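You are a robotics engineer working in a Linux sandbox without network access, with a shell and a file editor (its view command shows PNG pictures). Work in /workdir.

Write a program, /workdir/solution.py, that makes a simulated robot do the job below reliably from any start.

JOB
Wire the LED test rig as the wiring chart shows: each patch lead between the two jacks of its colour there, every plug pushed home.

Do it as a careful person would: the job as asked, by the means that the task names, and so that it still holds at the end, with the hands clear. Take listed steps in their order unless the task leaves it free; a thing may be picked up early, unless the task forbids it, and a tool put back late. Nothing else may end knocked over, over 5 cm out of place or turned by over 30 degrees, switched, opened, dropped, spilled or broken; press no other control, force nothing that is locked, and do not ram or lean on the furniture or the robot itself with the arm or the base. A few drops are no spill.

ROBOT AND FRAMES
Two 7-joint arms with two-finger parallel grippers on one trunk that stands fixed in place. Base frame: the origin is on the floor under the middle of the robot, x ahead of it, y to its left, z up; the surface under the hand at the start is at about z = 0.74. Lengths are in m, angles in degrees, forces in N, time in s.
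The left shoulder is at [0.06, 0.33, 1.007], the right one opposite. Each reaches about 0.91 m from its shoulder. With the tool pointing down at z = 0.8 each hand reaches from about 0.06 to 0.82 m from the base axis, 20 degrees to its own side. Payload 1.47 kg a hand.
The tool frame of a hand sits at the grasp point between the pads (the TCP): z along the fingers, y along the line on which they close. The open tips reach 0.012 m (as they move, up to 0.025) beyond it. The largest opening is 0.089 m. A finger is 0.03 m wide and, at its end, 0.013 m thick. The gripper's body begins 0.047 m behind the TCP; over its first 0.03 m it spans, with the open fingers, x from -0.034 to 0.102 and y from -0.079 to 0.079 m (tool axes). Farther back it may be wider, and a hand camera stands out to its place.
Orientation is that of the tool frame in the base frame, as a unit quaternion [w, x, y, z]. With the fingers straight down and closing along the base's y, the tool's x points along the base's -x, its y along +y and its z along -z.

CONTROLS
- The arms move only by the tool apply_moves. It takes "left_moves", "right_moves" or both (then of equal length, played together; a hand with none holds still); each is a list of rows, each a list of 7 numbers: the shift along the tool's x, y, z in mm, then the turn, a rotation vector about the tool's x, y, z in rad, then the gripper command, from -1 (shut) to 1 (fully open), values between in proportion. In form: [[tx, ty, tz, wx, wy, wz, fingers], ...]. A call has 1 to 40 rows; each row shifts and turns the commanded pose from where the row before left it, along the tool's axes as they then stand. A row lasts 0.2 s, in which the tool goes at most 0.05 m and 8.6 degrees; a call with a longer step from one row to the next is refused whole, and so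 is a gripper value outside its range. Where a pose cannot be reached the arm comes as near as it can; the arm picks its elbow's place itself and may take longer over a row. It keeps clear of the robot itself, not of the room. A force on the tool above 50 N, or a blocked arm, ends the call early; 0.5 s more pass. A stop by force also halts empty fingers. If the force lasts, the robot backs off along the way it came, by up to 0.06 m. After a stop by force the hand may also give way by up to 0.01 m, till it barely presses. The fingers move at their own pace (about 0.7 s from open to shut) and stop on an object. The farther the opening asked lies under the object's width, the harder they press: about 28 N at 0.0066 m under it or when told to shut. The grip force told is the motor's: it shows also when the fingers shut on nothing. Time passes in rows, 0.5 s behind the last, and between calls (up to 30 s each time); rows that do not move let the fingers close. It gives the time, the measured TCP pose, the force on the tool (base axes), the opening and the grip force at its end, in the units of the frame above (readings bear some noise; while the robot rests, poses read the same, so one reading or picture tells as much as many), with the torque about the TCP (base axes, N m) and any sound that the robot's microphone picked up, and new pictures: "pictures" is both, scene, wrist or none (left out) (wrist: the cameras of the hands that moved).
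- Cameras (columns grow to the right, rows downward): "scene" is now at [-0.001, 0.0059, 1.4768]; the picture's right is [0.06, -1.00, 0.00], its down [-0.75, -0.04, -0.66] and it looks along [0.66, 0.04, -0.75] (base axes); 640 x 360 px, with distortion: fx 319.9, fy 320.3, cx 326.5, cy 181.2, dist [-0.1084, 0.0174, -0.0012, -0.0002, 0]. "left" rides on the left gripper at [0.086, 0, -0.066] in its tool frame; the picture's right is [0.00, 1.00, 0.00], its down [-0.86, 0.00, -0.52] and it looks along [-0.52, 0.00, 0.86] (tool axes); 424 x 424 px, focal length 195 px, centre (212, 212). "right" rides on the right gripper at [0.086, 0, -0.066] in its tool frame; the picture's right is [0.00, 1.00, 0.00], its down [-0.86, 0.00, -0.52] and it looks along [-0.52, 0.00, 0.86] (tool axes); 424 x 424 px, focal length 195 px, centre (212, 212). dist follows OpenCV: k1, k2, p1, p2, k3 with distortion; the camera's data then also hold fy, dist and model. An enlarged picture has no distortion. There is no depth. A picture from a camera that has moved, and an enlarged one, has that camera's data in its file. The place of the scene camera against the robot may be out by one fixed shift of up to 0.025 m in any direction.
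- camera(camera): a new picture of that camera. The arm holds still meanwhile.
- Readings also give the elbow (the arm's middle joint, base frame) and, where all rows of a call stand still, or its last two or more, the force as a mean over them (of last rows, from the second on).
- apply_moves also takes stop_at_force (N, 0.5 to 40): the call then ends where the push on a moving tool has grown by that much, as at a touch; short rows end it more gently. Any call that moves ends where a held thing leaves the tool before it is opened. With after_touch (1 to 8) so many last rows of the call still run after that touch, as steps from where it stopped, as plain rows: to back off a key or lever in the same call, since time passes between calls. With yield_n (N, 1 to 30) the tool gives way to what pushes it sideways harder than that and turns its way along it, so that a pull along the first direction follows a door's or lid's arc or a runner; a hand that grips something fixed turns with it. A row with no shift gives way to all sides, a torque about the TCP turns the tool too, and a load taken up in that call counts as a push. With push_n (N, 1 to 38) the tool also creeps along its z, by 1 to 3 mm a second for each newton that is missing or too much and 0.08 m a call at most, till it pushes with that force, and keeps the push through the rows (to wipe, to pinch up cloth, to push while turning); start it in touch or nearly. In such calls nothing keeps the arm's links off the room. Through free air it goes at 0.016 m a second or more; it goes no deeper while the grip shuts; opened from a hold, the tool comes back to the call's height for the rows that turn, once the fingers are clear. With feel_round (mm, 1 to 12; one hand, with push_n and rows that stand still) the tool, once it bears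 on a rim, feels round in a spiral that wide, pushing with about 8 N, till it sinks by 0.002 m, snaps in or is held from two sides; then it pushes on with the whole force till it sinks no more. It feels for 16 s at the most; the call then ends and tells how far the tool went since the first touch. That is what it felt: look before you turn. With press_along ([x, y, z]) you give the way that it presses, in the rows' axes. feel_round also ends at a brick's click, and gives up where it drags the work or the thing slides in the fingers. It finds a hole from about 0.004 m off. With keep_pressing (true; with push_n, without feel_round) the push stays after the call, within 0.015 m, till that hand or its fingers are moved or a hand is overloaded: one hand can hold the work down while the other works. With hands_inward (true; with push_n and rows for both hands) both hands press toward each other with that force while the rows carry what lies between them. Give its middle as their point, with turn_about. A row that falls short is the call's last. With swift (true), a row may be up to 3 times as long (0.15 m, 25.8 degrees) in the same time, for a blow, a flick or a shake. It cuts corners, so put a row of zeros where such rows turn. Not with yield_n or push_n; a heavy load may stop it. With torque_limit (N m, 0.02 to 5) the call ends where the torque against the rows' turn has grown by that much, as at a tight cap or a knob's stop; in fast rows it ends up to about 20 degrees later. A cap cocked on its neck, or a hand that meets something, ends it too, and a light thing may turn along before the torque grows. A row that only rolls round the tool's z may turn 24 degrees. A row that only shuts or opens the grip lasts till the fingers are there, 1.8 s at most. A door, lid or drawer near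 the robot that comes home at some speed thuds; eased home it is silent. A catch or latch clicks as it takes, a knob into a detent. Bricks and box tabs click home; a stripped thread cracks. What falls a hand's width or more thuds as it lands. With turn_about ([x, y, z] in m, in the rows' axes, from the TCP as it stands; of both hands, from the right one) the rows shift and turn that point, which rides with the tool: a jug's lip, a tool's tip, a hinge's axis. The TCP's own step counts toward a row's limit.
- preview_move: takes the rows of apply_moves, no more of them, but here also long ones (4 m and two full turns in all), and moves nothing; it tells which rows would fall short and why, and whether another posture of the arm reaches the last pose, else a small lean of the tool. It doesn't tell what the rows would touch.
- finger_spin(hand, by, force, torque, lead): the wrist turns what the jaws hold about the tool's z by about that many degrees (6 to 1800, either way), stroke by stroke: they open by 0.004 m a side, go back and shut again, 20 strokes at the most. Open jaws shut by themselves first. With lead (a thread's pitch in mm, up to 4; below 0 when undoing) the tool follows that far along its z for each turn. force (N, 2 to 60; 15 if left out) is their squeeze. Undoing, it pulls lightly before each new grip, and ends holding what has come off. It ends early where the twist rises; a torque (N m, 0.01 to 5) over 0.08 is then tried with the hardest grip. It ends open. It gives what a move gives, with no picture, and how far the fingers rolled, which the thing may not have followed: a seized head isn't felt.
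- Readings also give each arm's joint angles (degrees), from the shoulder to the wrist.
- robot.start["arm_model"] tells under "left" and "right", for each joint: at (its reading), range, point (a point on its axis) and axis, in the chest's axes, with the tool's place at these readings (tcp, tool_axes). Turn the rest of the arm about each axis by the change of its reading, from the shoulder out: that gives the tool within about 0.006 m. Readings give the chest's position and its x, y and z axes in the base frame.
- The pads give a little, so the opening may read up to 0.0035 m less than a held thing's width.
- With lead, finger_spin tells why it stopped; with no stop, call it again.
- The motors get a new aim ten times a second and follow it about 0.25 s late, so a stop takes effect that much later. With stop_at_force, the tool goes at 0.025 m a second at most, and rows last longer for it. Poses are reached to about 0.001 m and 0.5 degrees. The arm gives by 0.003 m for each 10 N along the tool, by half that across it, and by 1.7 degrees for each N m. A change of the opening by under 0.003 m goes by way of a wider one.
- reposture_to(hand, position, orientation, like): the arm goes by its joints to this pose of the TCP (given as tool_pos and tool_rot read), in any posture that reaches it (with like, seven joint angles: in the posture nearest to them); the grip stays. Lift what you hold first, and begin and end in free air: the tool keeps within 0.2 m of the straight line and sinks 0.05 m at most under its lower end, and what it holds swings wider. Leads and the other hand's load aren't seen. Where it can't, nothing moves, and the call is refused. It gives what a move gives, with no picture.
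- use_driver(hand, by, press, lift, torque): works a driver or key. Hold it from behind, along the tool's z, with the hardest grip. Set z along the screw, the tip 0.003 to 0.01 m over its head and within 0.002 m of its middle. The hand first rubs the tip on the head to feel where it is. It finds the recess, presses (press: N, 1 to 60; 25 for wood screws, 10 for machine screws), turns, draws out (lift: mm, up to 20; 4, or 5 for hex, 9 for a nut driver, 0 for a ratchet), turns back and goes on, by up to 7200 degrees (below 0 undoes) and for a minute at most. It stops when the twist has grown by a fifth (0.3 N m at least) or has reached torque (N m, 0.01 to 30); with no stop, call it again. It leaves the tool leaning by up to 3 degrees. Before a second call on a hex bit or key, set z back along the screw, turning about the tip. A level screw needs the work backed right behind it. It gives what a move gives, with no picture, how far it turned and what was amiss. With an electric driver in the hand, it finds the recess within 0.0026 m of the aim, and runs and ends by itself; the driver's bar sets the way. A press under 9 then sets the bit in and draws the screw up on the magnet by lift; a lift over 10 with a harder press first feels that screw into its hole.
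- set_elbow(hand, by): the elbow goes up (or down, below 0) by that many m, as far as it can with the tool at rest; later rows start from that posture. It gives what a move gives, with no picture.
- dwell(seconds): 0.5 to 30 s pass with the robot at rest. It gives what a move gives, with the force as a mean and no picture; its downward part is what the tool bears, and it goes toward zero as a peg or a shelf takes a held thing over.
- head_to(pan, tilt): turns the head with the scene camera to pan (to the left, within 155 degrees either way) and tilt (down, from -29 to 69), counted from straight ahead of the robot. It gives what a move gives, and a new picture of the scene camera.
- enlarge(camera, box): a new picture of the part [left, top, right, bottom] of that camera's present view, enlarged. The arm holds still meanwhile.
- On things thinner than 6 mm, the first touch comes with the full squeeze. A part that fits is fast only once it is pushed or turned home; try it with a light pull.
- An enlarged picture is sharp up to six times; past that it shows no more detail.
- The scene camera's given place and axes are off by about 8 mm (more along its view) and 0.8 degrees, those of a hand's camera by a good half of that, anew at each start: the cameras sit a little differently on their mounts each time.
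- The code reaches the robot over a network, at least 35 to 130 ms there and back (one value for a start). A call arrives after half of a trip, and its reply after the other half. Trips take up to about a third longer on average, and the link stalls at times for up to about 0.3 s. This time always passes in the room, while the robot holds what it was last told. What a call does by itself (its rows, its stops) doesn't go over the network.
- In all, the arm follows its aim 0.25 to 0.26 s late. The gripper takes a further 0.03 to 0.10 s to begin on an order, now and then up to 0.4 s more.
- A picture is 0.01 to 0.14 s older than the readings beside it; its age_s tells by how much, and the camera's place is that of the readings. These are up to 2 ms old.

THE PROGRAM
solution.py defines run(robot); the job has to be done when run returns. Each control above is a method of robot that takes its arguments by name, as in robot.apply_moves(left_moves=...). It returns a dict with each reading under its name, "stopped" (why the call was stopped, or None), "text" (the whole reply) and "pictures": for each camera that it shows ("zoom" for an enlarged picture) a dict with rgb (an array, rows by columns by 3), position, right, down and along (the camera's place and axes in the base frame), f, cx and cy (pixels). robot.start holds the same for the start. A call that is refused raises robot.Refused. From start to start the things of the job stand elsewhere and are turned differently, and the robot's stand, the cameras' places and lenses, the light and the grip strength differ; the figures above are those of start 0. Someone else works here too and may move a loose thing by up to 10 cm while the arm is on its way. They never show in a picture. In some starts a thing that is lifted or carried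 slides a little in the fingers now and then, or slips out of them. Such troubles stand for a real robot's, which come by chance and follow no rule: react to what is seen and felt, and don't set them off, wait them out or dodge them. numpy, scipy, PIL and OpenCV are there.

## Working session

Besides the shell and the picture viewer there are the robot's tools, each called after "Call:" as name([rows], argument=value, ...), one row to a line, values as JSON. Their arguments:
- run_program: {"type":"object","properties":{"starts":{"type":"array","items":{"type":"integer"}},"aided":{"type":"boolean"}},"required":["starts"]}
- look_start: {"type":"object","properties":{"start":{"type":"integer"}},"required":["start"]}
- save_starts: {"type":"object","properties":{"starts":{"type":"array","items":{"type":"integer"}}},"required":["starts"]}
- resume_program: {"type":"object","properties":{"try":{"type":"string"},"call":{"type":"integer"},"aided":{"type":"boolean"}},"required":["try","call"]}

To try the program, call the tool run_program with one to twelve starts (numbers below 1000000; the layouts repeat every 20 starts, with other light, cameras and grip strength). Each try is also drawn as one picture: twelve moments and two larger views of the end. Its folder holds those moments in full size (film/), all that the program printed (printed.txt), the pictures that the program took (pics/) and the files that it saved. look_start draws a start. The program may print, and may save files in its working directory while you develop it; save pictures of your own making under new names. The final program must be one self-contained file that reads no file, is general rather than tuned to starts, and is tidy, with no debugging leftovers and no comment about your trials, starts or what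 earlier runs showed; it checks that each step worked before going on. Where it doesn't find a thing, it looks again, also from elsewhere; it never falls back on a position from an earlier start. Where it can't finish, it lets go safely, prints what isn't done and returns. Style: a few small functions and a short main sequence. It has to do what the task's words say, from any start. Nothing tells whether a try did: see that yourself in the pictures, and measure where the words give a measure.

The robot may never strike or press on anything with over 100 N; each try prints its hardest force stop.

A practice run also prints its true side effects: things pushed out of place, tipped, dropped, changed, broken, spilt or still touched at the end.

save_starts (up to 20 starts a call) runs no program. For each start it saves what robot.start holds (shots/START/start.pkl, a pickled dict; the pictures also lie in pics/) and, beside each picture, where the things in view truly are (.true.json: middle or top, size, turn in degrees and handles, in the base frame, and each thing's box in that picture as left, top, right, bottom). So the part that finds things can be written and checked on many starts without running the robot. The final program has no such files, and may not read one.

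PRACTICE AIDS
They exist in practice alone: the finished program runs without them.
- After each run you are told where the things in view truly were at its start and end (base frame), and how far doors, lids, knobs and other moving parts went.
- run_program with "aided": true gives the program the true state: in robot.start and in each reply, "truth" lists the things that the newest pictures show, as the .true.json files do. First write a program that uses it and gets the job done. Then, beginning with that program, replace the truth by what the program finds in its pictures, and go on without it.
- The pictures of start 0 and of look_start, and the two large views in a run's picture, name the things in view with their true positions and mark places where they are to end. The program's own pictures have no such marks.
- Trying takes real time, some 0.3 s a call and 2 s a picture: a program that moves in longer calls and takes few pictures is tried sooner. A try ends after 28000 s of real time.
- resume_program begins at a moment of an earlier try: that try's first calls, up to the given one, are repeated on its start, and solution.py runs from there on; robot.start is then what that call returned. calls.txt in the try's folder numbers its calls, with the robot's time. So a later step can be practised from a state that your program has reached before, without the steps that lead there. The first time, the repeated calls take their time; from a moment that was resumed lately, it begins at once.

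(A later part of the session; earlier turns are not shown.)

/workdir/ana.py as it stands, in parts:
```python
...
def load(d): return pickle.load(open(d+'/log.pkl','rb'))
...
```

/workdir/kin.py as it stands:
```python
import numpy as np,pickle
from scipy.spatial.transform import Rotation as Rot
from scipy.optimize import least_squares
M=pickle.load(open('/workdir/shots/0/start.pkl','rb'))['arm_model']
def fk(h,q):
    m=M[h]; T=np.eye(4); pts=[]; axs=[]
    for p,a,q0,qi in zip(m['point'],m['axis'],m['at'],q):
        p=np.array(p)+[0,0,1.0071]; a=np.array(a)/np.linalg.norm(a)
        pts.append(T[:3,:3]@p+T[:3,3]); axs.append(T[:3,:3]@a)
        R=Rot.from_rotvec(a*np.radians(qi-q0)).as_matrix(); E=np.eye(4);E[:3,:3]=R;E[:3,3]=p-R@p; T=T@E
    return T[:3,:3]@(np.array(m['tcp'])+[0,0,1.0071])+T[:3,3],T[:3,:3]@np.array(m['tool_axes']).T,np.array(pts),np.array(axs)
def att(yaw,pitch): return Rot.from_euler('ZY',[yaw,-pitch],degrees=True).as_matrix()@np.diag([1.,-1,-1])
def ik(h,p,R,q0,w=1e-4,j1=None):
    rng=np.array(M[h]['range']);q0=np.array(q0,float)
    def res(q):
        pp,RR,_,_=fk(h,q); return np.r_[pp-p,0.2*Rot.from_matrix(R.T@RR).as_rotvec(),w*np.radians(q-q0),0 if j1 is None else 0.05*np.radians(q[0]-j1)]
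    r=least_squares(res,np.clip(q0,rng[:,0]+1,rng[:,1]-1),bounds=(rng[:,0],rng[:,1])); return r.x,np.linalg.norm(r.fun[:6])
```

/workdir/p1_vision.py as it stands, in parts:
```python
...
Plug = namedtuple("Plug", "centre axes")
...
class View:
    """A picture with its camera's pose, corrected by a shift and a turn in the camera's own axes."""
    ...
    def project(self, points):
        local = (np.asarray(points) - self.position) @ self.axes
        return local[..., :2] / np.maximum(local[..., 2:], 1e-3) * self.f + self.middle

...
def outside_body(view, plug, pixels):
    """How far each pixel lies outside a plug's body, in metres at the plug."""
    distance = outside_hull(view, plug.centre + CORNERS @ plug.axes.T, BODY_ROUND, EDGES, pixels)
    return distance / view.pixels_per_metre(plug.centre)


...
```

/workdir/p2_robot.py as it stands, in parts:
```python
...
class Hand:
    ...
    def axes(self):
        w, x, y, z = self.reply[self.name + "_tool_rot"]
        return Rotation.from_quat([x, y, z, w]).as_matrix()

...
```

View /workdir/start0/pics/000_scene.png

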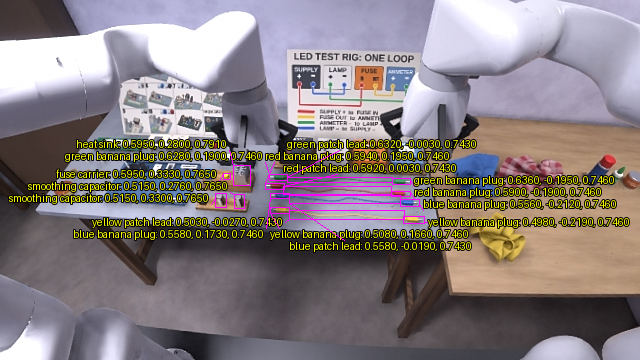

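View /workdir/runs/007_start0/film.png

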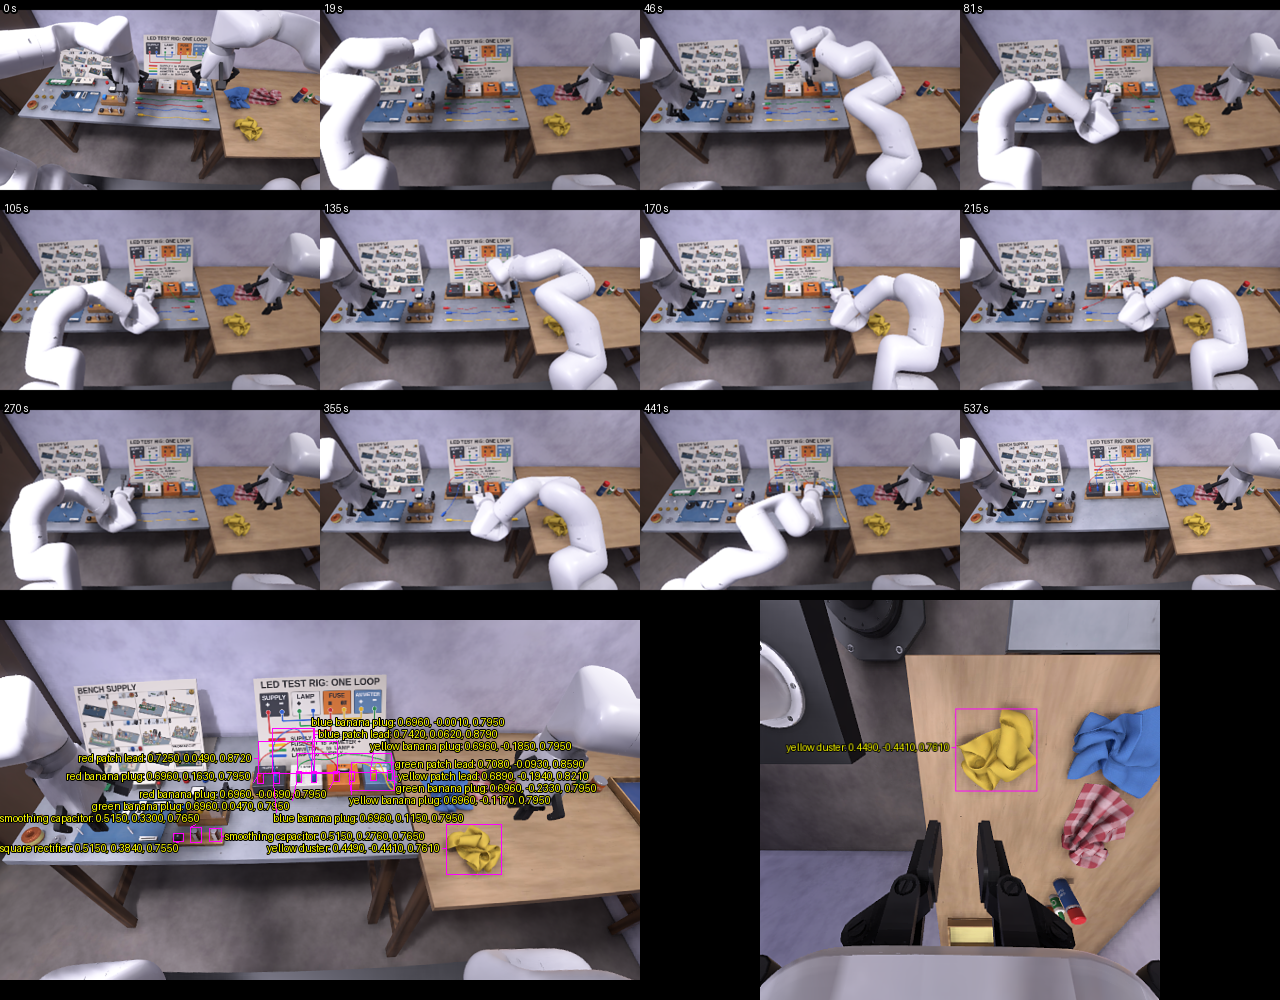

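```bash
cd /workdir && ls runs/007_start0/pics | head -80 | tr '\n' ' '; python3 -c "
from ana import *
L=load('runs/007_start0')
r=[e for e in L if e[0]=='apply_moves'][-1][2]
print(r.keys())
print(r['text'])
for t in L[0][2].get('truth',[])[:30]: print(t)
print(len(L))
" | cut -c1-330
```

```text
000_left.json 000_left.png 000_right.json 000_right.png 000_scene.json 000_scene.png 006_scene.json 006_scene.png 007_zoom.json 007_zoom.png 008_scene.json 008_scene.png 009_zoom.json 009_zoom.png 010_zoom.json 010_zoom.png 012_left.json 012_left.png 015_left.json 015_left.png 017_left.json 017_left.png 020_left.json 020_left.png 022_left.json 022_left.png 024_left.json 024_left.png 030_right.json 030_right.png 032_right.json 032_right.png 035_right.json 035_right.png 037_right.json 037_right.png 040_right.json 040_right.png 042_right.json 042_right.png 046_zoom.json 046_zoom.png 049_zoom.json 049_zoom.png 051_zoom.json 051_zoom.png 058_zoom.json 058_zoom.png 061_zoom.json 061_zoom.png 065_zoom.json 065_zoom.png 091_zoom.json 091_zoom.png 094_zoom.json 094_zoom.png 096_zoom.json 096_zoom.png 104_zoom.json 104_zoom.png 107_zoom.json 107_zoom.png 110_zoom.json 110_zoom.png 133_zoom.json 133_zoom.png 135_zoom.json 135_zoom.png 137_zoom.json 137_zoom.png 144_zoom.json 144_zoom.png 146_zoom.json 146_zoom.png 151_zoom.json 151_zoom.png 173_zoom.json 173_zoom.png 175_zoom.json 175_zoom.png dict_keys(['stopped', 'text', 'time', 'left_tool_pos', 'left_tool_rot', 'left_ft_force', 'left_mean force', 'left_ft_torque', 'left_gripper_width', 'left_grasp_force', 'left_joint angles', 'left_elbow', 'right_tool_pos', 'right_tool_rot', 'right_ft_force', 'right_mean force', 'right_ft_torque', 'right_gripper_width', 'right_gras
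time: 534.6
left_tool_pos: [0.3803, 0.42, 1.0198]
left_tool_rot: [0.0, -0.706, 0.708, 0.002]
left_ft_force: [0.4, -0.6, -0.5]
left_mean force: [0.32, 0.22, -0.01]
left_ft_torque: [0.02, -0.03, -0.02]
left_gripper_width: 0.0241
left_grasp_force: 0.0
left_joint angles: [-6.9, -28.7, -7.1, 134.9, -3.7, 73.7, -102.2]
left_elbow: [-0.0362, 0.3251, 1.2894]
right_tool_pos: [0.3804, -0.419, 1.0215]
right_tool_rot: [-0.001, 0.71, 0.705, -0.002]
right_ft_force: [0.3, 0.2, 1.0]
right_mean force: [-0.39, -0.32, 0.45]
right_ft_torque: [-0.02, -0.02, 0.0]
right_gripper_width: 0.0241
right_grasp_force: 0.0
right_joint angles: [49.9, -47.6, -46.9, 132.1, -32.8, 85.8, -72.7]
right_elbow: [-0.0356, -0.5046, 1.2323]
right joints allow a turn about the tool's z of: [280.0, -150.0]
chest position: [0.0, -0.0001, 1.007]
chest axes: [[1.0, 0.0, 0.0], [0.0, 1.0, 0.0], [0.0, 0.0, 1.0]]
head pan, tilt: [-2.4, 48.1]
{'name': 'red patch lead', 'centre': [0.592, 0.003, 0.743], 'corners': [[0.593, 0.164, 0.746], [0.59, -0.159, 0.746], [0.59, -0.159, 0.746], [0.593, 0.164, 0.746]], 'top_z': 0.747}
{'name': 'red banana plug', 'centre': [0.594, 0.195, 0.746], 'size': [0.013, 0.013, 0.049], 'yaw': -82.0, 'tilt': 90, 'foot_top_z': [0.74, 0.753]}
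{'name': 'red banana plug', 'centre': [0.59, -0.19, 0.746], 'size': [0.013, 0.013, 0.049], 'yaw': -80.0, 'tilt': 90, 'foot_top_z': [0.74, 0.753]}
{'name': 'yellow patch lead', 'centre': [0.503, -0.027, 0.743], 'corners': [[0.507, 0.135, 0.746], [0.499, -0.189, 0.746], [0.499, -0.189, 0.746], [0.507, 0.135, 0.746]], 'top_z': 0.747}
{'name': 'yellow banana plug', 'centre': [0.508, 0.166, 0.746], 'size': [0.013, 0.013, 0.049], 'yaw': -108.0, 'tilt': 90, 'foot_top_z': [0.74, 0.753]}
{'name': 'yellow banana plug', 'centre': [0.498, -0.219, 0.746], 'size': [0.013, 0.013, 0.049], 'yaw': -81.0, 'tilt': 90, 'foot_top_z': [0.74, 0.753]}
{'name': 'green patch lead', 'centre': [0.632, -0.003, 0.743], 'corners': [[0.629, 0.159, 0.746], [0.635, -0.165, 0.746], [0.635, -0.165, 0.746], [0.629, 0.159, 0.746]], 'top_z': 0.747}
{'name': 'green banana plug', 'centre': [0.628, 0.19, 0.746], 'size': [0.013, 0.013, 0.049], 'yaw': -75.0, 'tilt': 90, 'foot_top_z': [0.74, 0.753]}
{'name': 'green banana plug', 'centre': [0.636, -0.195, 0.746], 'size': [0.013, 0.013, 0.049], 'yaw': -72.0, 'tilt': 90, 'foot_top_z': [0.74, 0.753]}
{'name': 'blue patch lead', 'centre': [0.558, -0.019, 0.743], 'corners': [[0.558, 0.143, 0.746], [0.557, -0.181, 0.746], [0.557, -0.181, 0.746], [0.558, 0.143, 0.746]], 'top_z': 0.747}
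{'name': 'blue banana plug', 'centre': [0.558, 0.173, 0.746], 'size': [0.013, 0.013, 0.049], 'yaw': -109.0, 'tilt': 90, 'foot_top_z': [0.74, 0.753]}
{'name': 'blue banana plug', 'centre': [0.556, -0.212, 0.746], 'size': [0.013, 0.013, 0.049], 'yaw': -77.0, 'tilt': 90, 'foot_top_z': [0.74, 0.753]}
{'name': 'smoothing capacitor', 'centre': [0.515, 0.276, 0.765], 'size': [0.022, 0.022, 0.042], 'yaw': -90.0, 'tilt': 0, 'foot_top_z': [0.744, 0.786]}
{'name': 'heat sink', 'centre': [0.595, 0.28, 0.791], 'size': [0.03, 0.05, 0.052], 'yaw': -90.0, 'tilt': 0, 'foot_top_z': [0.765, 0.817]}
{'name': 'smoothing capacitor', 'centre': [0.515, 0.33, 0.765], 'size': [0.022, 0.022, 0.042], 'yaw': -90.0, 'tilt': 0, 'foot_top_z': [0.744, 0.786]}
{'name': 'fuse carrier', 'centre': [0.595, 0.333, 0.765], 'size': [0.017, 0.017, 0.04], 'yaw': -90.0, 'tilt': 0, 'foot_top_z': [0.745, 0.785]}
488
```

```bash
cd /workdir && cat > inhand.py <<'EOF'
import sys,numpy as np,cv2
from ana import load
import importlib.util
src=open('/workdir/p1_vision.py').read()+open('/workdir/p2_robot.py').read()
S={}; exec(src,S); globals().update(S)
def mkview(v,rgb):
    w=View.__new__(View); w.rgb=rgb; w.f=v['f']; w.middle=v['middle']; w.position=v['position']; w.axes=v['axes']; w.told=(w.position,w.axes); return w
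def qR(q): w,x,y,z=q; return Rotation.from_quat([x,y,z,w]).as_matrix()
def cases(d):
    L=load(d); out=[]; colour=None; last=None; hand=None; mv=None
    for e in L:
        if e[0]=='enlarge': last=e; 
        if e[0] in('apply_moves','reposture_to'): mv=e[2]
        if e[0]=='note' and 'colour' in e[2]: colour=e[2]['colour']
        if e[0]=='note' and 'held' in e[2] and 'view' in e[2]:
            h=last[1]['camera']; r=last[2]
            v=mkview(e[2]['view']['view'],r['pictures']['zoom']['rgb'])
            P=np.array(mv[h+'_tool_pos']); R=qR(mv[h+'_tool_rot'])
            tr=[t for t in r.get('truth',[]) if t['name']==colour+' banana plug']
            tr=min(tr,key=lambda t:np.linalg.norm(t['centre']-P)) if tr else None
            out.append(dict(tag=e[1],colour=colour,hand=h,view=v,P=P,R=R,held=Plug(*e[2]['held']),truth=tr,t=mv['time']))
    return out
def draw(v,plug,col=(255,255,255),im=None):
    im=v.rgb.copy() if im is None else im
    H,W=im.shape[:2]; px=np.stack(np.meshgrid(np.arange(W),np.arange(H)),-1).reshape(-1,2)
    m=(outside_body(v,plug,px)<0).reshape(H,W).astype(np.uint8)
    cv2.drawContours(im,cv2.findContours(m,cv2.RETR_LIST,cv2.CHAIN_APPROX_NONE)[0],-1,col,1)
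    tip=v.project(plug.centre+plug.axes[:,0]*0.033); cv2.circle(im,tuple(int(x) for x in tip),3,col,1)
    return im
if __name__=='__main__':
    C=cases(sys.argv[1]); ims=[]
    for c in C:
        p=Plug(c['P']+c['R']@c['held'].centre,c['R']@c['held'].axes)
        t=c['truth']; mid=p.centre+p.axes[:,0]*0.0095
        print(c['tag'],c['colour'],c['hand'],c['view'].rgb.shape, np.round(c['R'].T@(t['centre']-mid)*1000,1) if t else None, t and t['tilt'], round(np.degrees(np.arccos(-p.axes[2,0]))))
        ims.append(cv2.resize(draw(c['view'],p),(260,260),interpolation=cv2.INTER_AREA))
    while len(ims)%6: ims.append(0*ims[0])
    cv2.imwrite('viz/inhand.png',np.vstack([np.hstack(ims[i:i+6]) for i in range(0,len(ims),6)])[...,::-1])
EOF
python3 inhand.py runs/007_start0
```

```text
lifted green left (424, 424, 3) [ 2.6  0.6 -0.1] 90 90
staged green left (424, 424, 3) [ 2.5 -0.1 -0.3] 0 0
hover green left (424, 424, 3) [ 1.6 -0.3 -0.2] 0 0
lifted green right (424, 424, 3) [ 0.7  0.3 -1.6] 90 90
staged green right (424, 424, 3) [ 0.1  0.1 -2.3] 1 0
hover green right (424, 424, 3) [ 0.3 -0.2 -1.3] 0 0
lifted red right (424, 424, 3) [ 0.4 -0.1 -2. ] 90 90
staged red right (424, 424, 3) [ 0.2  0.1 -1.3] 1 0
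hover red right (424, 424, 3) [ 1.   0.2 -2.1] 1 0
lifted red left (424, 424, 3) [ 1.5 -0.2 -0.3] 90 90
staged red left (424, 424, 3) [ 1.4 -0.3 -0. ] 1 0
hover red left (424, 424, 3) [1.3 0.4 0. ] 0 0
lifted blue right (424, 424, 3) [ 0.7  0.4 -1.9] 90 90
staged blue right (424, 424, 3) [ 0.8  0.3 -1.3] 0 0
hover blue right (424, 424, 3) [ 0.2 -0.4 -1.9] 0 0
lifted blue left (424, 424, 3) [ 1.6  0.  -0.1] 90 90
staged blue left (424, 424, 3) [1.3 0.4 0.4] 1 0
hover blue left (424, 424, 3) [1.  0.4 1. ] 1 0
lifted yellow left (424, 424, 3) [ 1.8 -0.8 -1. ] 90 90
staged yellow left (424, 424, 3) [ 1.8  0.4 -0.7] 1 0
hover yellow left (424, 424, 3) [ 2.3 -0.2 -0.9] 1 0
lifted yellow right (424, 424, 3) [ 0.7 -0.1 -1.9] 90 90
staged yellow right (424, 424, 3) [-0.2 -0.4 -1.9] 1 0
hover yellow right (424, 424, 3) [ 0.3 -0.2 -2.1] 0 0
```

View /workdir/viz/inhand.png

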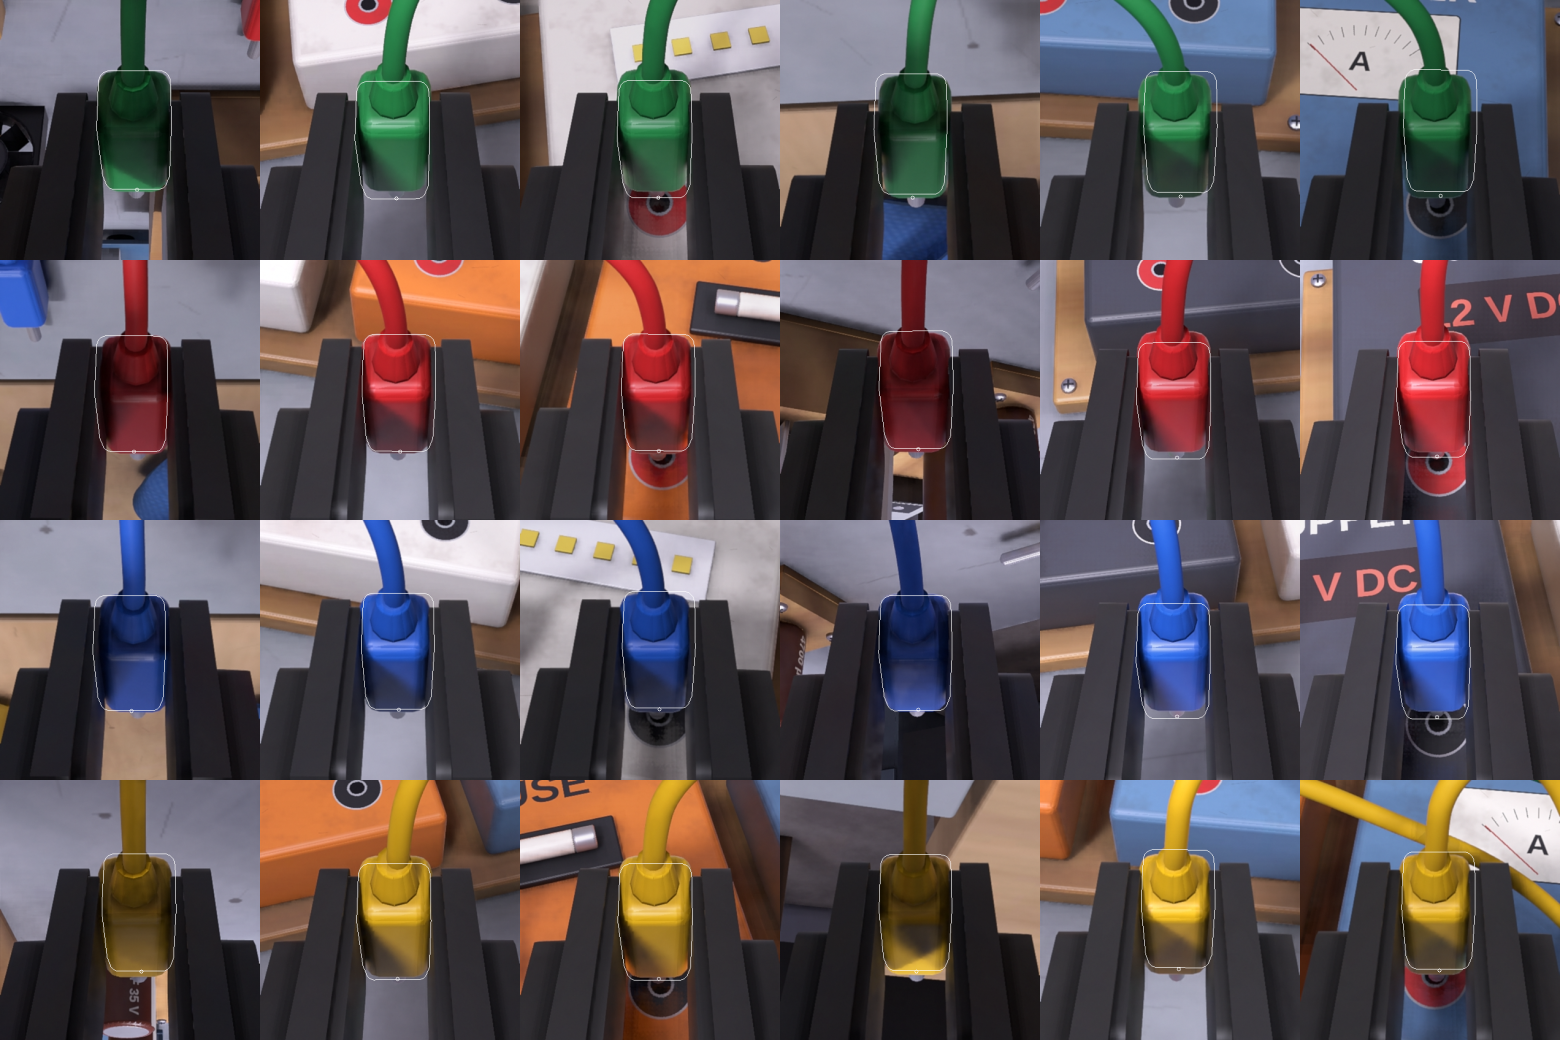

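```bash
cd /workdir && python3 -c "
from inhand import *
L=load('runs/007_start0')
n=0
for e in L:
    if e[0]=='apply_moves': mv=e[2]
    if e[0] in('camera',) or (e[0]=='enlarge' and e[1]['camera']!='scene'):
        h=e[1]['camera']; r=e[2]; p=list(r['pictures'].values())[0]
        if n==0: print(r.keys(), {k:v for k,v in p.items() if k!='rgb'})
        n+=1
        P=np.array(mv[h+'_tool_pos']); R=qR(mv[h+'_tool_rot'])
        if n%3==0 or 12<n<20: print(e[0],h,np.round(R.T@(p['position']-P)*1000,1),np.round(P*1000), np.round(R[:,2],2))
"
```

```text
dict_keys(['stopped', 'text', 'taken', 'truth', 'pictures']) {'position': array([0.6, 0. , 1. ]), 'right': array([-0.7,  0.7,  0. ]), 'down': array([0.7, 0.7, 0.2]), 'along': array([ 0.1,  0.1, -1. ]), 'f': 195.0, 'cx': 212.0, 'cy': 212.0, 'age_s': 0.093}
camera left [ 86.5  -0.6 -67. ] [668.  30. 914.] [-0.   0.2 -1. ]
camera left [ 87.6  -0.2 -66.4] [628.  -5. 905.] [ 0.7 -0.2 -0.6]
camera right [ 87.    0.8 -65.6] [658. -82. 913.] [-0.1 -0.2 -1. ]
camera right [ 86.4  -0.2 -65.3] [619. -54. 906.] [ 0.7  0.2 -0.6]
enlarge left [ 86.7  -0.6 -66.9] [629. 185. 851.] [ 0.  -0.2 -1. ]
enlarge left [ 85.9  -1.  -67. ] [629. 168. 832.] [-0.   0.4 -0.9]
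enlarge left [ 86.1  -0.2 -67.1] [630. 155. 821.] [-0.   0.4 -0.9]
enlarge left [ 87.5   0.2 -66.2] [601.  53. 853.] [ 0.9 -0.1 -0.4]
enlarge left [ 87.4  -0.1 -66.3] [672.  52. 836.] [ 0.9 -0.1 -0.4]
enlarge right [ 87.    0.5 -65.5] [ 633. -216.  854.] [ 0.   0.2 -1. ]
enlarge right [ 87.2   0.7 -65.9] [ 634. -204.  830.] [-0.1 -0.4 -0.9]
enlarge right [ 86.3  -0.7 -65.2] [ 596. -235.  853.] [ 0.9  0.1 -0.4]
enlarge right [ 87.5   0.5 -65.5] [ 591. -170.  829.] [-0.  -0.4 -0.9]
enlarge right [ 86.3  -0.3 -65.3] [673. -71. 835.] [ 0.9  0.1 -0.4]
enlarge left [ 85.9  -0.8 -67.2] [608. 169. 820.] [-0.2  0.4 -0.9]
enlarge right [ 86.6   0.9 -65.4] [ 555. -206.  854.] [ 0.   0.2 -1. ]
enlarge right [ 86.4  -0.5 -65.4] [603.  -4. 851.] [ 0.9  0.2 -0.4]
enlarge left [ 86.2  -0.5 -67.3] [560. 191. 831.] [-0.4  0.2 -0.9]
enlarge left [ 87.6   0.1 -65.7] [674. 118. 837.] [ 0.9 -0.1 -0.4]
enlarge left [ 86.1  -0.8 -67. ] [506. 132. 821.] [ 0.   0.4 -0.9]
enlarge right [ 87.   -0.1 -65.5] [ 487. -262.  853.] [ 0.2  0.  -1. ]
enlarge right [ 85.7  -0.4 -65.4] [ 603. -188.  849.] [ 0.9  0.1 -0.4]
```

```bash
cd /workdir && cat > camoff.py <<'EOF'
from inhand import *
import sys
np.set_printoptions(precision=2,suppress=True)
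L=load(sys.argv[1])
D={'left':[],'right':[]}
for e in L:
    if e[0] in('apply_moves','reposture_to'): mv=e[2]
    if e[0] in('camera',) or (e[0]=='enlarge' and e[1]['camera']!='scene'):
        h=e[1]['camera']; r=e[2]; p=list(r['pictures'].values())[0]
        D[h].append((np.array(mv[h+'_tool_pos']),qR(mv[h+'_tool_rot']),np.array(p['position']),np.column_stack([p['right'],p['down'],p['along']]),e[0]))
for h,d in D.items():
    A=np.vstack([np.hstack([R,np.eye(3)]) for P,R,c,a,k in d]); b=np.hstack([c-P for P,R,c,a,k in d])
    x=np.linalg.lstsq(A,b,rcond=None)[0]; print(h,x*1000,'res',(A@x-b).reshape(-1,3).std(0)*1000)
    print(np.array([Rotation.from_matrix(R.T@a).as_rotvec(degrees=True) for P,R,c,a,k in d if k=='camera']))
print(repr(d[0][2].tolist()),d[0][3].tolist(),mv['left_tool_pos'],mv['left_tool_rot'])
EOF
python3 camoff.py runs/007_start0;python3 camoff.py runs/006_start0 | grep res
```

```text
left [ 86.36  -0.05 -66.16   0.6   -0.05   0.95] res [0.21 0.2  0.16]
[[-24.51 -24.49  87.36]
 [-24.32 -24.43  87.56]
 [-24.41 -24.31  87.45]
 [-24.29 -24.39  87.55]
 [-24.27 -24.48  87.5 ]
 [-24.42 -24.42  87.52]]
right [ 86.4   -0.02 -66.19   0.64   0.52  -0.66] res [0.14 0.17 0.19]
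[[-24.48 -24.4   87.49]
 [-24.44 -24.41  87.44]
 [-24.4  -24.27  87.53]
 [-24.35 -24.36  87.5 ]
 [-24.26 -24.44  87.53]
 [-24.34 -24.37  87.53]]
[0.6166, -0.1014, 1.0249] [[0.7095, 0.6909, 0.1392], [0.7047, -0.6956, -0.1394], [0.0005, 0.197, -0.9804]] [0.3803, 0.4202, 1.0198] [0.0, -0.706, 0.708, 0.002]
left [ 86.39  -0.1  -66.19   0.61   0.03   0.95] res [0.18 0.21 0.16]
right [ 86.28   0.14 -65.97   0.49   0.67  -0.45] res [0.18 0.17 0.16]
```

```bash
cd /workdir
python3 ana.py runs/007_start0 50 100 | cut -c1-210; sed -n 60,68p runs/007_start0/calls.txt | cut -c1-150
```

```text
   # staged {}
51 app l 8  t83 [671.4  50.8 837.4] F [0 1 0] w13.3 [  7  55  37 110  35 -59 -40] wz890
52 app l 3  t84 [672.4  51.9 836.4] F [0 0 0] w13.3 [  7  55  36 110  34 -59 -40] wz889
53 app l 3  t85 [671.5  52.  836.5] F [0 0 0] w13.3 [  7  55  36 110  34 -59 -40] wz889
   # hover {}
55 app l 6  stop_=20 t87 [670.7  51.4 832.7] F [ 0 -1  0] w13.3 [  7  56  36 109  34 -60 -40] wz883
   # entered {'tip': array([-0.7, -0.5,  0.3])}
56 app l 6  stop_=20 t89 [671.   52.3 829.6] F [-1  0  0] w13.3 [  6  56  37 109  33 -60 -40] wz881
   # entered {'tip': array([-0.5,  0.3, -2.9])}
57 app l 6  stop_=20 t90 [671.2  51.1 829.4] F [-4  0  5] w13.3 [  7  56  37 109  34 -60 -40] wz880
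   # entered {'tip': array([-0.2, -0.4, -3.1])}
58 app l 8  stop_=20 t93 [671.8  51.5 825.9] F [-1 -1  3] w13.3 [  7  57  37 109  33 -60 -40] wz878
   # entered {'tip': array([ 0.3, -0.4, -6.6])}
59 app l 8  stop_=20 t95 [671.7  51.4 819.3] F [-4  0  7] w12.8 [  7  58  36 108  32 -60 -40] wz870
   # entered {'tip': array([  0.2,  -0.5, -13.2])}
60 app l 3  stop_=20 t96 [671.6  51.4 818.8] F [-5  1  8] w12.8 [  7  58  36 108  32 -60 -39] wz869
   # entered {'tip': array([  0.2,  -0.6, -13.6])}
61 app l 5  stop_=20 t98 [672.   51.4 818.5] F [-3 -1 11] w12.8 [  7  58  36 108  32 -60 -40] wz871
   # entered {'tip': array([  0.4,  -0.5, -14.1])}
62 app l 6  stop_=20 t100 [671.8  51.1 816.1] F [-3  1 10] w12.8 [  8  58  36 108  32 -61 -40] wz866
   # entered {'tip': array([  0.4,  -0.6, -16.4])}
63 app l 6  stop_=20 t101 [672.1  51.7 813.8] F [-3  0 11] w12.8 [  8  59  36 108  32 -60 -39] wz865 heard: snap
   # entered {'tip': array([  0.5,  -0.1, -18.8])}
64 app l 6  stop_=20 t103 [671.7  51.8 813.5] F [-2  0 14] w12.8 [  8  59  36 108  31 -61 -39] wz862
   # entered {'tip': array([  0.6,  -0.2, -18.8])}
65 app l 7  stop_=20 t105 [671.8  51.8 813.5] F [-6  0 20] w12.8 [  8  59  36 108  31 -61 -39] wz862
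   # entered {'tip': array([  0.6,  -0.3, -18.8])}
66 app l 5  t106 [671.9  51.8 813.5] F [-5  1 19] w12.8 [  7  59  36 108  31 -61 -39] wz863
   # pulled {'tip': array([  0.6,  -0.3, -18.9])}
67 app l 5  t108 [672.   51.6 813.7] F [-4  0 15] w12.8 [  8  58  35 108  32 -61 -39] wz864
   # pulled {'tip': array([  0.5,  -0.1, -18.8])}
68 app l 5  t110 [672.2  51.9 813.8] F [-3 -2 13] w12.8 [  7  58  36 108  32 -60 -39] wz865
   # pulled {'tip': array([  0.5,  -0.2, -18.8])}
69 app l 5  t111 [672.2  51.6 813.9] F [-2 -1 12] w12.8 [  8  58  35 108  32 -60 -39] wz866
   # pulled {'tip': array([  0.4,  -0.1, -18.8])}
70 app l 3  t113 [672.2  51.6 813.9] F [0 0 0] w23.8 [  8  58  35 108  32 -60 -39] wz866
71 app l 6  t115 [608.3  65.2 837.3] F [0 0 0] w23.8 [  4  50  40 124  35 -66 -36] wz893
72 app l 20  t120 [ 378.1  418.6 1019.4] F [0 0 0] w23.8 [-122   55  130  132  -39   91  -66] wz1266
73 rep l 0  t124 [ 380.   420.3 1020.2] F [0 1 0] w23.8 [  -7  -29   -7  135   -3   74 -102] wz1268
   # loose {'colour': 'green'}
75 app r 14  t128 [ 632.9 -216.   853.6] F [1 1 0] w21.5 [  6  27   2 101  11  50 -83] wz1095
77 app r 7  t130 [ 634.2 -204.   830.5] F [0 0 0] w21.5 [ 27  40  -9  84 -18  69 -55] wz1072
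   # examined {'colour': 'green'}
79 app r 4  t131 [ 633.  -204.6  785.5] F [0 0 0] w21.5 [ 26  44  -8  86 -18  64 -54] wz1028
80 app r 3  t132 [ 636.  -204.6  787.8] F [0 0 0] w21.5 [ 26  44  -8  85 -18  64 -54] wz1030
81 app r 3  t134 [ 635.8 -203.9  786.6] F [ 0 -1  1] w21.5 [ 26  44  -8  85 -18  64 -54] wz1029
82 app r 7  stop_=5 t136 [ 635.7 -203.2  773.7] F [-1  0  1] w21.5 [ 26  45  -8  85 -19  63 -54] wz1017 stopped in row 6 (right hand): the force on the tool changed by as much as was asked; the commanded pose n
   # down {'err': array([0.7, 1.1, 4.8])}
83 app r 3  t137 [ 636.6 -203.2  775.4] F [2 0 2] w12.5 [ 26  45  -8  85 -19  62 -54] wz1018
84 app r 5  t139 [ 637.9 -188.1  822. ] F [0 0 0] w12.5 [ 27  42  -8  81 -18  69 -55] wz1064
   # lifted {}
86 app r 19  t144 [ 595.9 -234.8  853.2] F [ 0  0 -1] w13.2 [-14  38  33 144  18 -67 -21] wz893
   # staged {}
88 app r 7  t146 [ 666.1 -232.9  836.2] F [0 0 0] w13.2 [-12  45  30 129  17 -60 -26] wz878
89 app r 3  t147 [ 666.8 -234.2  836.2] F [ 0  0 -1] w13.2 [-13  46  30 129  16 -61 -25] wz875
   # hover {}
91 app r 7  stop_=20 t149 [ 668.  -234.8  832. ] F [0 0 0] w13.2 [-12  46  30 128  16 -60 -26] wz874
   # entered {'tip': array([ 0.9, -0.9, -0.2])}
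92 app r 6  stop_=20 t151 [ 667.1 -234.5  829.6] F [2 0 1] w13.2 [-12  47  30 128  16 -61 -25] wz870
   # entered {'tip': array([ 0.3, -0.4, -2.4])}
93 app r 6  stop_=20 t152 [ 666.8 -234.7  827.3] F [2 0 4] w13.2 [-12  48  30 128  15 -62 -25] wz865
   # entered {'tip': array([ 0.3, -0.3, -4.5])}
94 app r 7  stop_=20 t154 [ 667.4 -234.2  823. ] F [ 2 -1  3] w13.2 [-11  48  29 128  16 -61 -26] wz864
   # entered {'tip': array([ 0.4, -0.5, -9.2])}
95 app r 5  stop_=20 t156 [ 667.4 -234.6  821.7] F [ 0 -2  6] w13.2 [-12  48  29 128  15 -61 -25] wz862
   # entered {'tip': array([  0.4,  -0.3, -10.5])}
96 app r 6  stop_=20 t158 [ 667.3 -234.6  820.3] F [-2 -2 10] w13.2 [-12  49  29 128  15 -62 -25] wz860
   # entered {'tip': array([  0.5,  -0.5, -11.7])}
97 app r 7  stop_=20 t160 [ 667.3 -234.3  815.8] F [-1 -2  9] w13.2 [-11  50  29 127  15 -62 -25] wz855 heard: snap
   # entered {'tip': array([  0.6,  -0.4, -16.2])}
98 app r 4  stop_=20 t161 [ 667.1 -234.2  815.7] F [ 1 -3 12] w13.2 [-11  50  29 127  15 -63 -25] wz854
   # entered {'tip': array([  0.5,  -0.2, -16.2])}
99 app r 6  stop_=20 t163 [ 667.3 -234.5  815.7] F [-1 -4 17] w13.2 [-12  49  29 128  14 -62 -25] wz855
   # entered {'tip': array([  0.5,   0.1, -16.3])}
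100 app r 8  stop_=20 t165 [ 667.3 -233.8  815.3] F [-3 -5 23] w13.2 [-11  50  29 127  15 -63 -25] wz852
   # entered {'tip': array([  1.1,   0.3, -16.4])}
60 96.1 s apply_moves
61 97.7 s apply_moves
62 99.5 s apply_moves
63 101.2 s apply_moves
64 103.0 s apply_moves
65 105.0 s apply_moves
66 106.5 s apply_moves
67 108.1 s apply_moves
68 109.7 s apply_moves
```

```bash
cd /workdir && cat > solution.py <<'EOF'
import numpy as np
from scipy.spatial.transform import Rotation
def run(robot):
    r=robot.apply_moves(left_moves=[[0,0,0,0,0,0,-1]])
    def R(r):
        w,x,y,z=r['left_tool_rot']; return Rotation.from_quat([x,y,z,w]).as_matrix()
    def mv(dz,n,tag,g=-1,**o):
        nonlocal r
        v=R(r).T@[0,0,dz]
        r=robot.apply_moves(left_moves=[[*map(float,v),0,0,0,g]]*n+[[0,0,0,0,0,0,g]]*2,**o)
        print(tag,round(r['time'],1),np.round(np.array(r['left_tool_pos'])*1000,1),r['left_ft_force'],r.get('left_mean force'),(r['stopped'] or '')[:330],[l for l in r['text'].split('\n') if 'heard' in l])
    mv(-1,30,'in',stop_at_force=18)
    mv(0,1,'rest')
    mv(0.5,14,'pull',stop_at_force=5)
    mv(0,1,'rest')
    for i in range(9): mv(1,2,'out')
    mv(1,12,'out')
    mv(-2,20,'in2',stop_at_force=18)
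    p=robot.preview_move(left_moves=[[0,0,-100,0,0,0,-1],[0,0,600,0,0,0,-1]])
    print({k:v for k,v in p.items() if k not in('truth',)})
    p=robot.preview_move(left_moves=[[0,0,-100,0,0,0,-1]])
    print({k:v for k,v in p.items() if k not in('truth',)})
EOF
```

```text
(no output)
```

Call:
resume_program(try="007_start0", call=53, aided=true)

```text
start 0: the program ran to its end; ended at 121 s after 18 calls; force stops 0; side effects: rig green lead a is still touched; picture: runs/008_start0/film.png
truly, at the start (base frame, m): red patch lead middle [0.592, 0.003, 0.743]; red banana plug middle [0.594, 0.195, 0.746], turned -82.0 degrees; red banana plug middle [0.59, -0.19, 0.746], turned -80.0 degrees; yellow patch lead middle [0.503, -0.027, 0.743]; yellow banana plug middle [0.508, 0.166, 0.746], turned -108.0 degrees; yellow banana plug middle [0.498, -0.219, 0.746], turned -81.0 degrees; green patch lead middle [0.632, -0.003, 0.743]; green banana plug middle [0.628, 0.19, 0.746], turned -75.0 degrees; green banana plug middle [0.636, -0.195, 0.746], turned -72.0 degrees; blue patch lead middle [0.558, -0.019, 0.743]; blue banana plug middle [0.558, 0.173, 0.746], turned -109.0 degrees; blue banana plug middle [0.556, -0.212, 0.746], turned -77.0 degrees; smoothing capacitor middle [0.515, 0.276, 0.765], turned -90.0 degrees; heat sink middle [0.595, 0.28, 0.791], turned -90.0 degrees; smoothing capacitor middle [0.515, 0.33, 0.765], turned -90.0 degrees; fuse carrier middle [0.595, 0.333, 0.765], turned -90.0 degrees
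truly, at the end (base frame, m): red patch lead middle [0.592, 0.003, 0.743]; red banana plug middle [0.594, 0.195, 0.746], turned -82.0 degrees; red banana plug middle [0.59, -0.19, 0.746], turned -80.0 degrees; yellow patch lead middle [0.503, -0.027, 0.743]; yellow banana plug middle [0.508, 0.166, 0.746], turned -108.0 degrees; yellow banana plug middle [0.498, -0.219, 0.746], turned -81.0 degrees; green patch lead middle [0.681, -0.064, 0.805]; green banana plug middle [0.696, 0.047, 0.795], turned -10.0 degrees; green banana plug middle [0.632, -0.224, 0.746], turned -179.0 degrees; blue patch lead middle [0.558, -0.019, 0.743]; blue banana plug middle [0.558, 0.173, 0.746], turned -109.0 degrees; blue banana plug middle [0.556, -0.212, 0.746], turned -77.0 degrees; wiring chart middle [0.886, -0.031, 0.873], turned -88.0 degrees; cooling fan middle [0.685, 0.275, 0.76], turned -90.0 degrees; heat sink middle [0.595, 0.28, 0.791], turned -90.0 degrees; yellow duster middle [0.449, -0.441, 0.761]
in 92.5 [671.   51.6 813.7] [-4.6, 2.5, 12.4] [-3.8, 2.5, 11.84]  ['heard: snap']
rest 93.7 [671.   51.6 813.7] [-3.3, 2.5, 11.6] [-3.85, 2.01, 12.04]  []
pull 97.4 [671.5  51.8 814. ] [0.7, -3.0, 0.4] [1.51, -1.63, 0.83]  []
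rest 98.6 [671.5  51.8 814. ] [0.3, -1.8, 0.5] [1.2, -2.39, 0.73]  []
out 99.9 [671.6  51.5 814.2] [0.6, -0.8, -2.6] [0.46, -1.09, -1.14]  []
out 101.3 [671.9  51.5 814.6] [0.0, -0.2, -8.3] [0.58, -0.77, -6.83]  []
out 102.7 [671.8  51.5 817.8] [1.6, -0.4, -7.7] [0.87, -0.62, -7.45]  []
out 104.8 [671.4  51.6 822.3] [1.6, -0.3, 2.7] [1.18, 0.35, -0.21]  []
out 106.1 [671.5  51.6 822.3] [3.1, -0.6, 0.1] [3.26, -0.62, 0.15]  []
out 107.5 [671.6  51.6 822.3] [4.6, -1.1, -1.5] [4.29, -0.92, -1.88]  []
out 108.8 [671.5  51.7 823.7] [4.0, -1.0, -3.0] [4.04, -1.21, -3.01]  []
out 110.2 [671.4  51.6 826.8] [3.4, 0.4, -0.5] [3.02, -0.01, -1.13]  ['heard: pop']
out 112.3 [672.5  51.6 831.1] [0.0, -0.5, -1.1] [0.07, 0.09, -0.28]  []
out 115.7 [671.8  51.5 843.7] [0.1, 0.1, -0.4] [0.33, -0.26, -0.09]  []
in2 120.6 [671.3  51.4 813.5] [-4.4, 2.9, 14.0] [-6.0, 3.17, 14.17]  ['heard: snap']
{'stopped': None, 'text': 'left hand would fall short: row 2 (row 2: the arm is stretched; short by 0.29 m and 0.0 degrees; no clear posture reaches the last pose from here)', 'left hand would fall short': 'row 2 (row 2: the arm is stretched; short by 0.29 m and 0.0 degrees; no clear posture reaches the last pose from here)', 'pictures': {}}
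{'stopped': None, 'text': 'every row is in reach', 'every row is in reach': '', 'pictures': {}}
```

```bash
cd /workdir
python3 -c "
import json,glob,pickle,numpy as np
for s in range(20):
    T={}
    for f in glob.glob(f'shots/{s}/pics/*.true.json'):
        d=json.load(open(f)); d=d if isinstance(d,list) else d.get('things',d)
        for t in d:
            T[(t['name'],tuple(t.get('centre',t.get('middle',[]))))]=t
    g=[k[1] for k in T if k[0]=='green patch lead']; y=[k[1] for k in T if k[0]=='yellow patch lead']; h=[k[1] for k in T if k[0]=='heat sink']
    st=pickle.load(open(f'shots/{s}/start.pkl','rb'))
    print(s,g and g[0][:2],y and y[0][:2],h and (round(h[0][0]+.101,3),round(h[0][1]-.315,3)),np.round(st['left_joint angles']).astype(int),np.round(st['right_joint angles']).astype(int))
print(st['arm_model']['left']['range'])
"
```

```text
0 (0.632, -0.003) (0.503, -0.027) (0.696, -0.035) [  77  -13  -50  118  -11   71 -149] [  86  -21  -51  112  -16   82 -140]
1 (0.59, -0.119) (0.446, -0.09) (0.646, -0.135) [  21    1    6  110    0   69 -153] [  69  -24  -55  120  -20   75 -158]
2 (0.536, -0.125) (0.39, -0.144) (0.596, -0.135) [  54  -10  -24  115   -4   73 -149] [-61 -19  47 116  14  78 162]
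3 (0.59, 0.026) (0.443, 0.019) (0.646, 0.015) [  59  -33  -22  121  -12   90 -140] [  37   -7   -8  114   -1   73 -150]
4 (0.528, -0.032) (0.389, -0.036) (0.596, -0.085) [  40  -14  -14  118   -4   76 -153] [  80  -35  -48  126  -26   80 -138]
5 (0.529, -0.117) (0.386, -0.132) (0.596, -0.135) [  34  -12    4  107    1   85 -142] [  87  -48  -49  117  -35   98 -136]
6 (0.532, -0.043) (0.399, -0.096) (0.596, -0.085) [  33   -6   -4  112    0   75 -150] [  78  -35  -46  124  -25   83 -138]
7 (0.635, 0.041) (0.504, 0.014) (0.696, 0.015) [  85  -34  -48  117  -25   88 -136] [  45  -15   -7  117   -2   78 -141]
8 (0.585, -0.085) (0.44, -0.088) (0.646, -0.085) [  39  -17   -3  116   -1   80 -144] [  79  -36  -47  126  -25   81 -138]
9 (0.535, 0.004) (0.402, 0.011) (0.596, -0.035) [  40  -13  -14  115   -3   78 -153] [  83  -27  -49  117  -20   82 -139]
10 (0.533, -0.11) (0.412, -0.09) (0.596, -0.135) [  33  -10    6  108    1   82 -141] [-59 -37  47 130  26  78 156]
11 (0.53, -0.068) (0.393, -0.1) (0.596, -0.085) [  39  -15  -14  125   -4   70 -154] [  95  -41  -54  111  -32   95 -135]
12 (0.531, -0.039) (0.412, -0.095) (0.596, -0.085) [  28   -4    3  114    0   70 -149] [ 112  -38  -86  101  -38   83 -148]
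13 (0.582, -0.11) (0.446, -0.088) (0.646, -0.135) [  29    1    5  108    0   71 -146] [  86  -37  -62  120  -32   81 -145]
14 (0.579, -0.038) (0.434, -0.03) (0.646, -0.035) [  37  -22  -15  120   -6   82 -156] [  58  -24  -20  116   -8   87 -140]
15 (0.54, -0.022) (0.396, -0.034) (0.596, -0.085) [  28   -4    3  110    0   75 -149] [  75  -43  -41  121  -26   94 -139]
16 (0.584, -0.03) (0.446, -0.037) (0.646, -0.035) [  37  -22  -15  116   -5   84 -156] [  59  -22  -20  114   -7   86 -140]
17 (0.533, -0.029) (0.393, -0.017) (0.596, -0.035) [  37  -24  -16  127   -7   76 -156] [  86  -21  -51  114  -16   80 -140]
18 (0.526, 0.008) (0.412, 0.02) (0.596, -0.035) [  40  -14  -14  120   -4   74 -153] [  91  -34  -64  121  -31   77 -140]
19 (0.529, 0.005) (0.382, 0.044) (0.596, 0.015) [  37  -21  -15  118   -5   83 -156] [  86  -23  -51  117  -18   78 -139]
[[-175.0, 175.0], [-116.0, 118.0], [-175.0, 175.0], [-3.0, 181.0], [-175.0, 175.0], [-95.0, 178.0], [-175.0, 175.0]]
```

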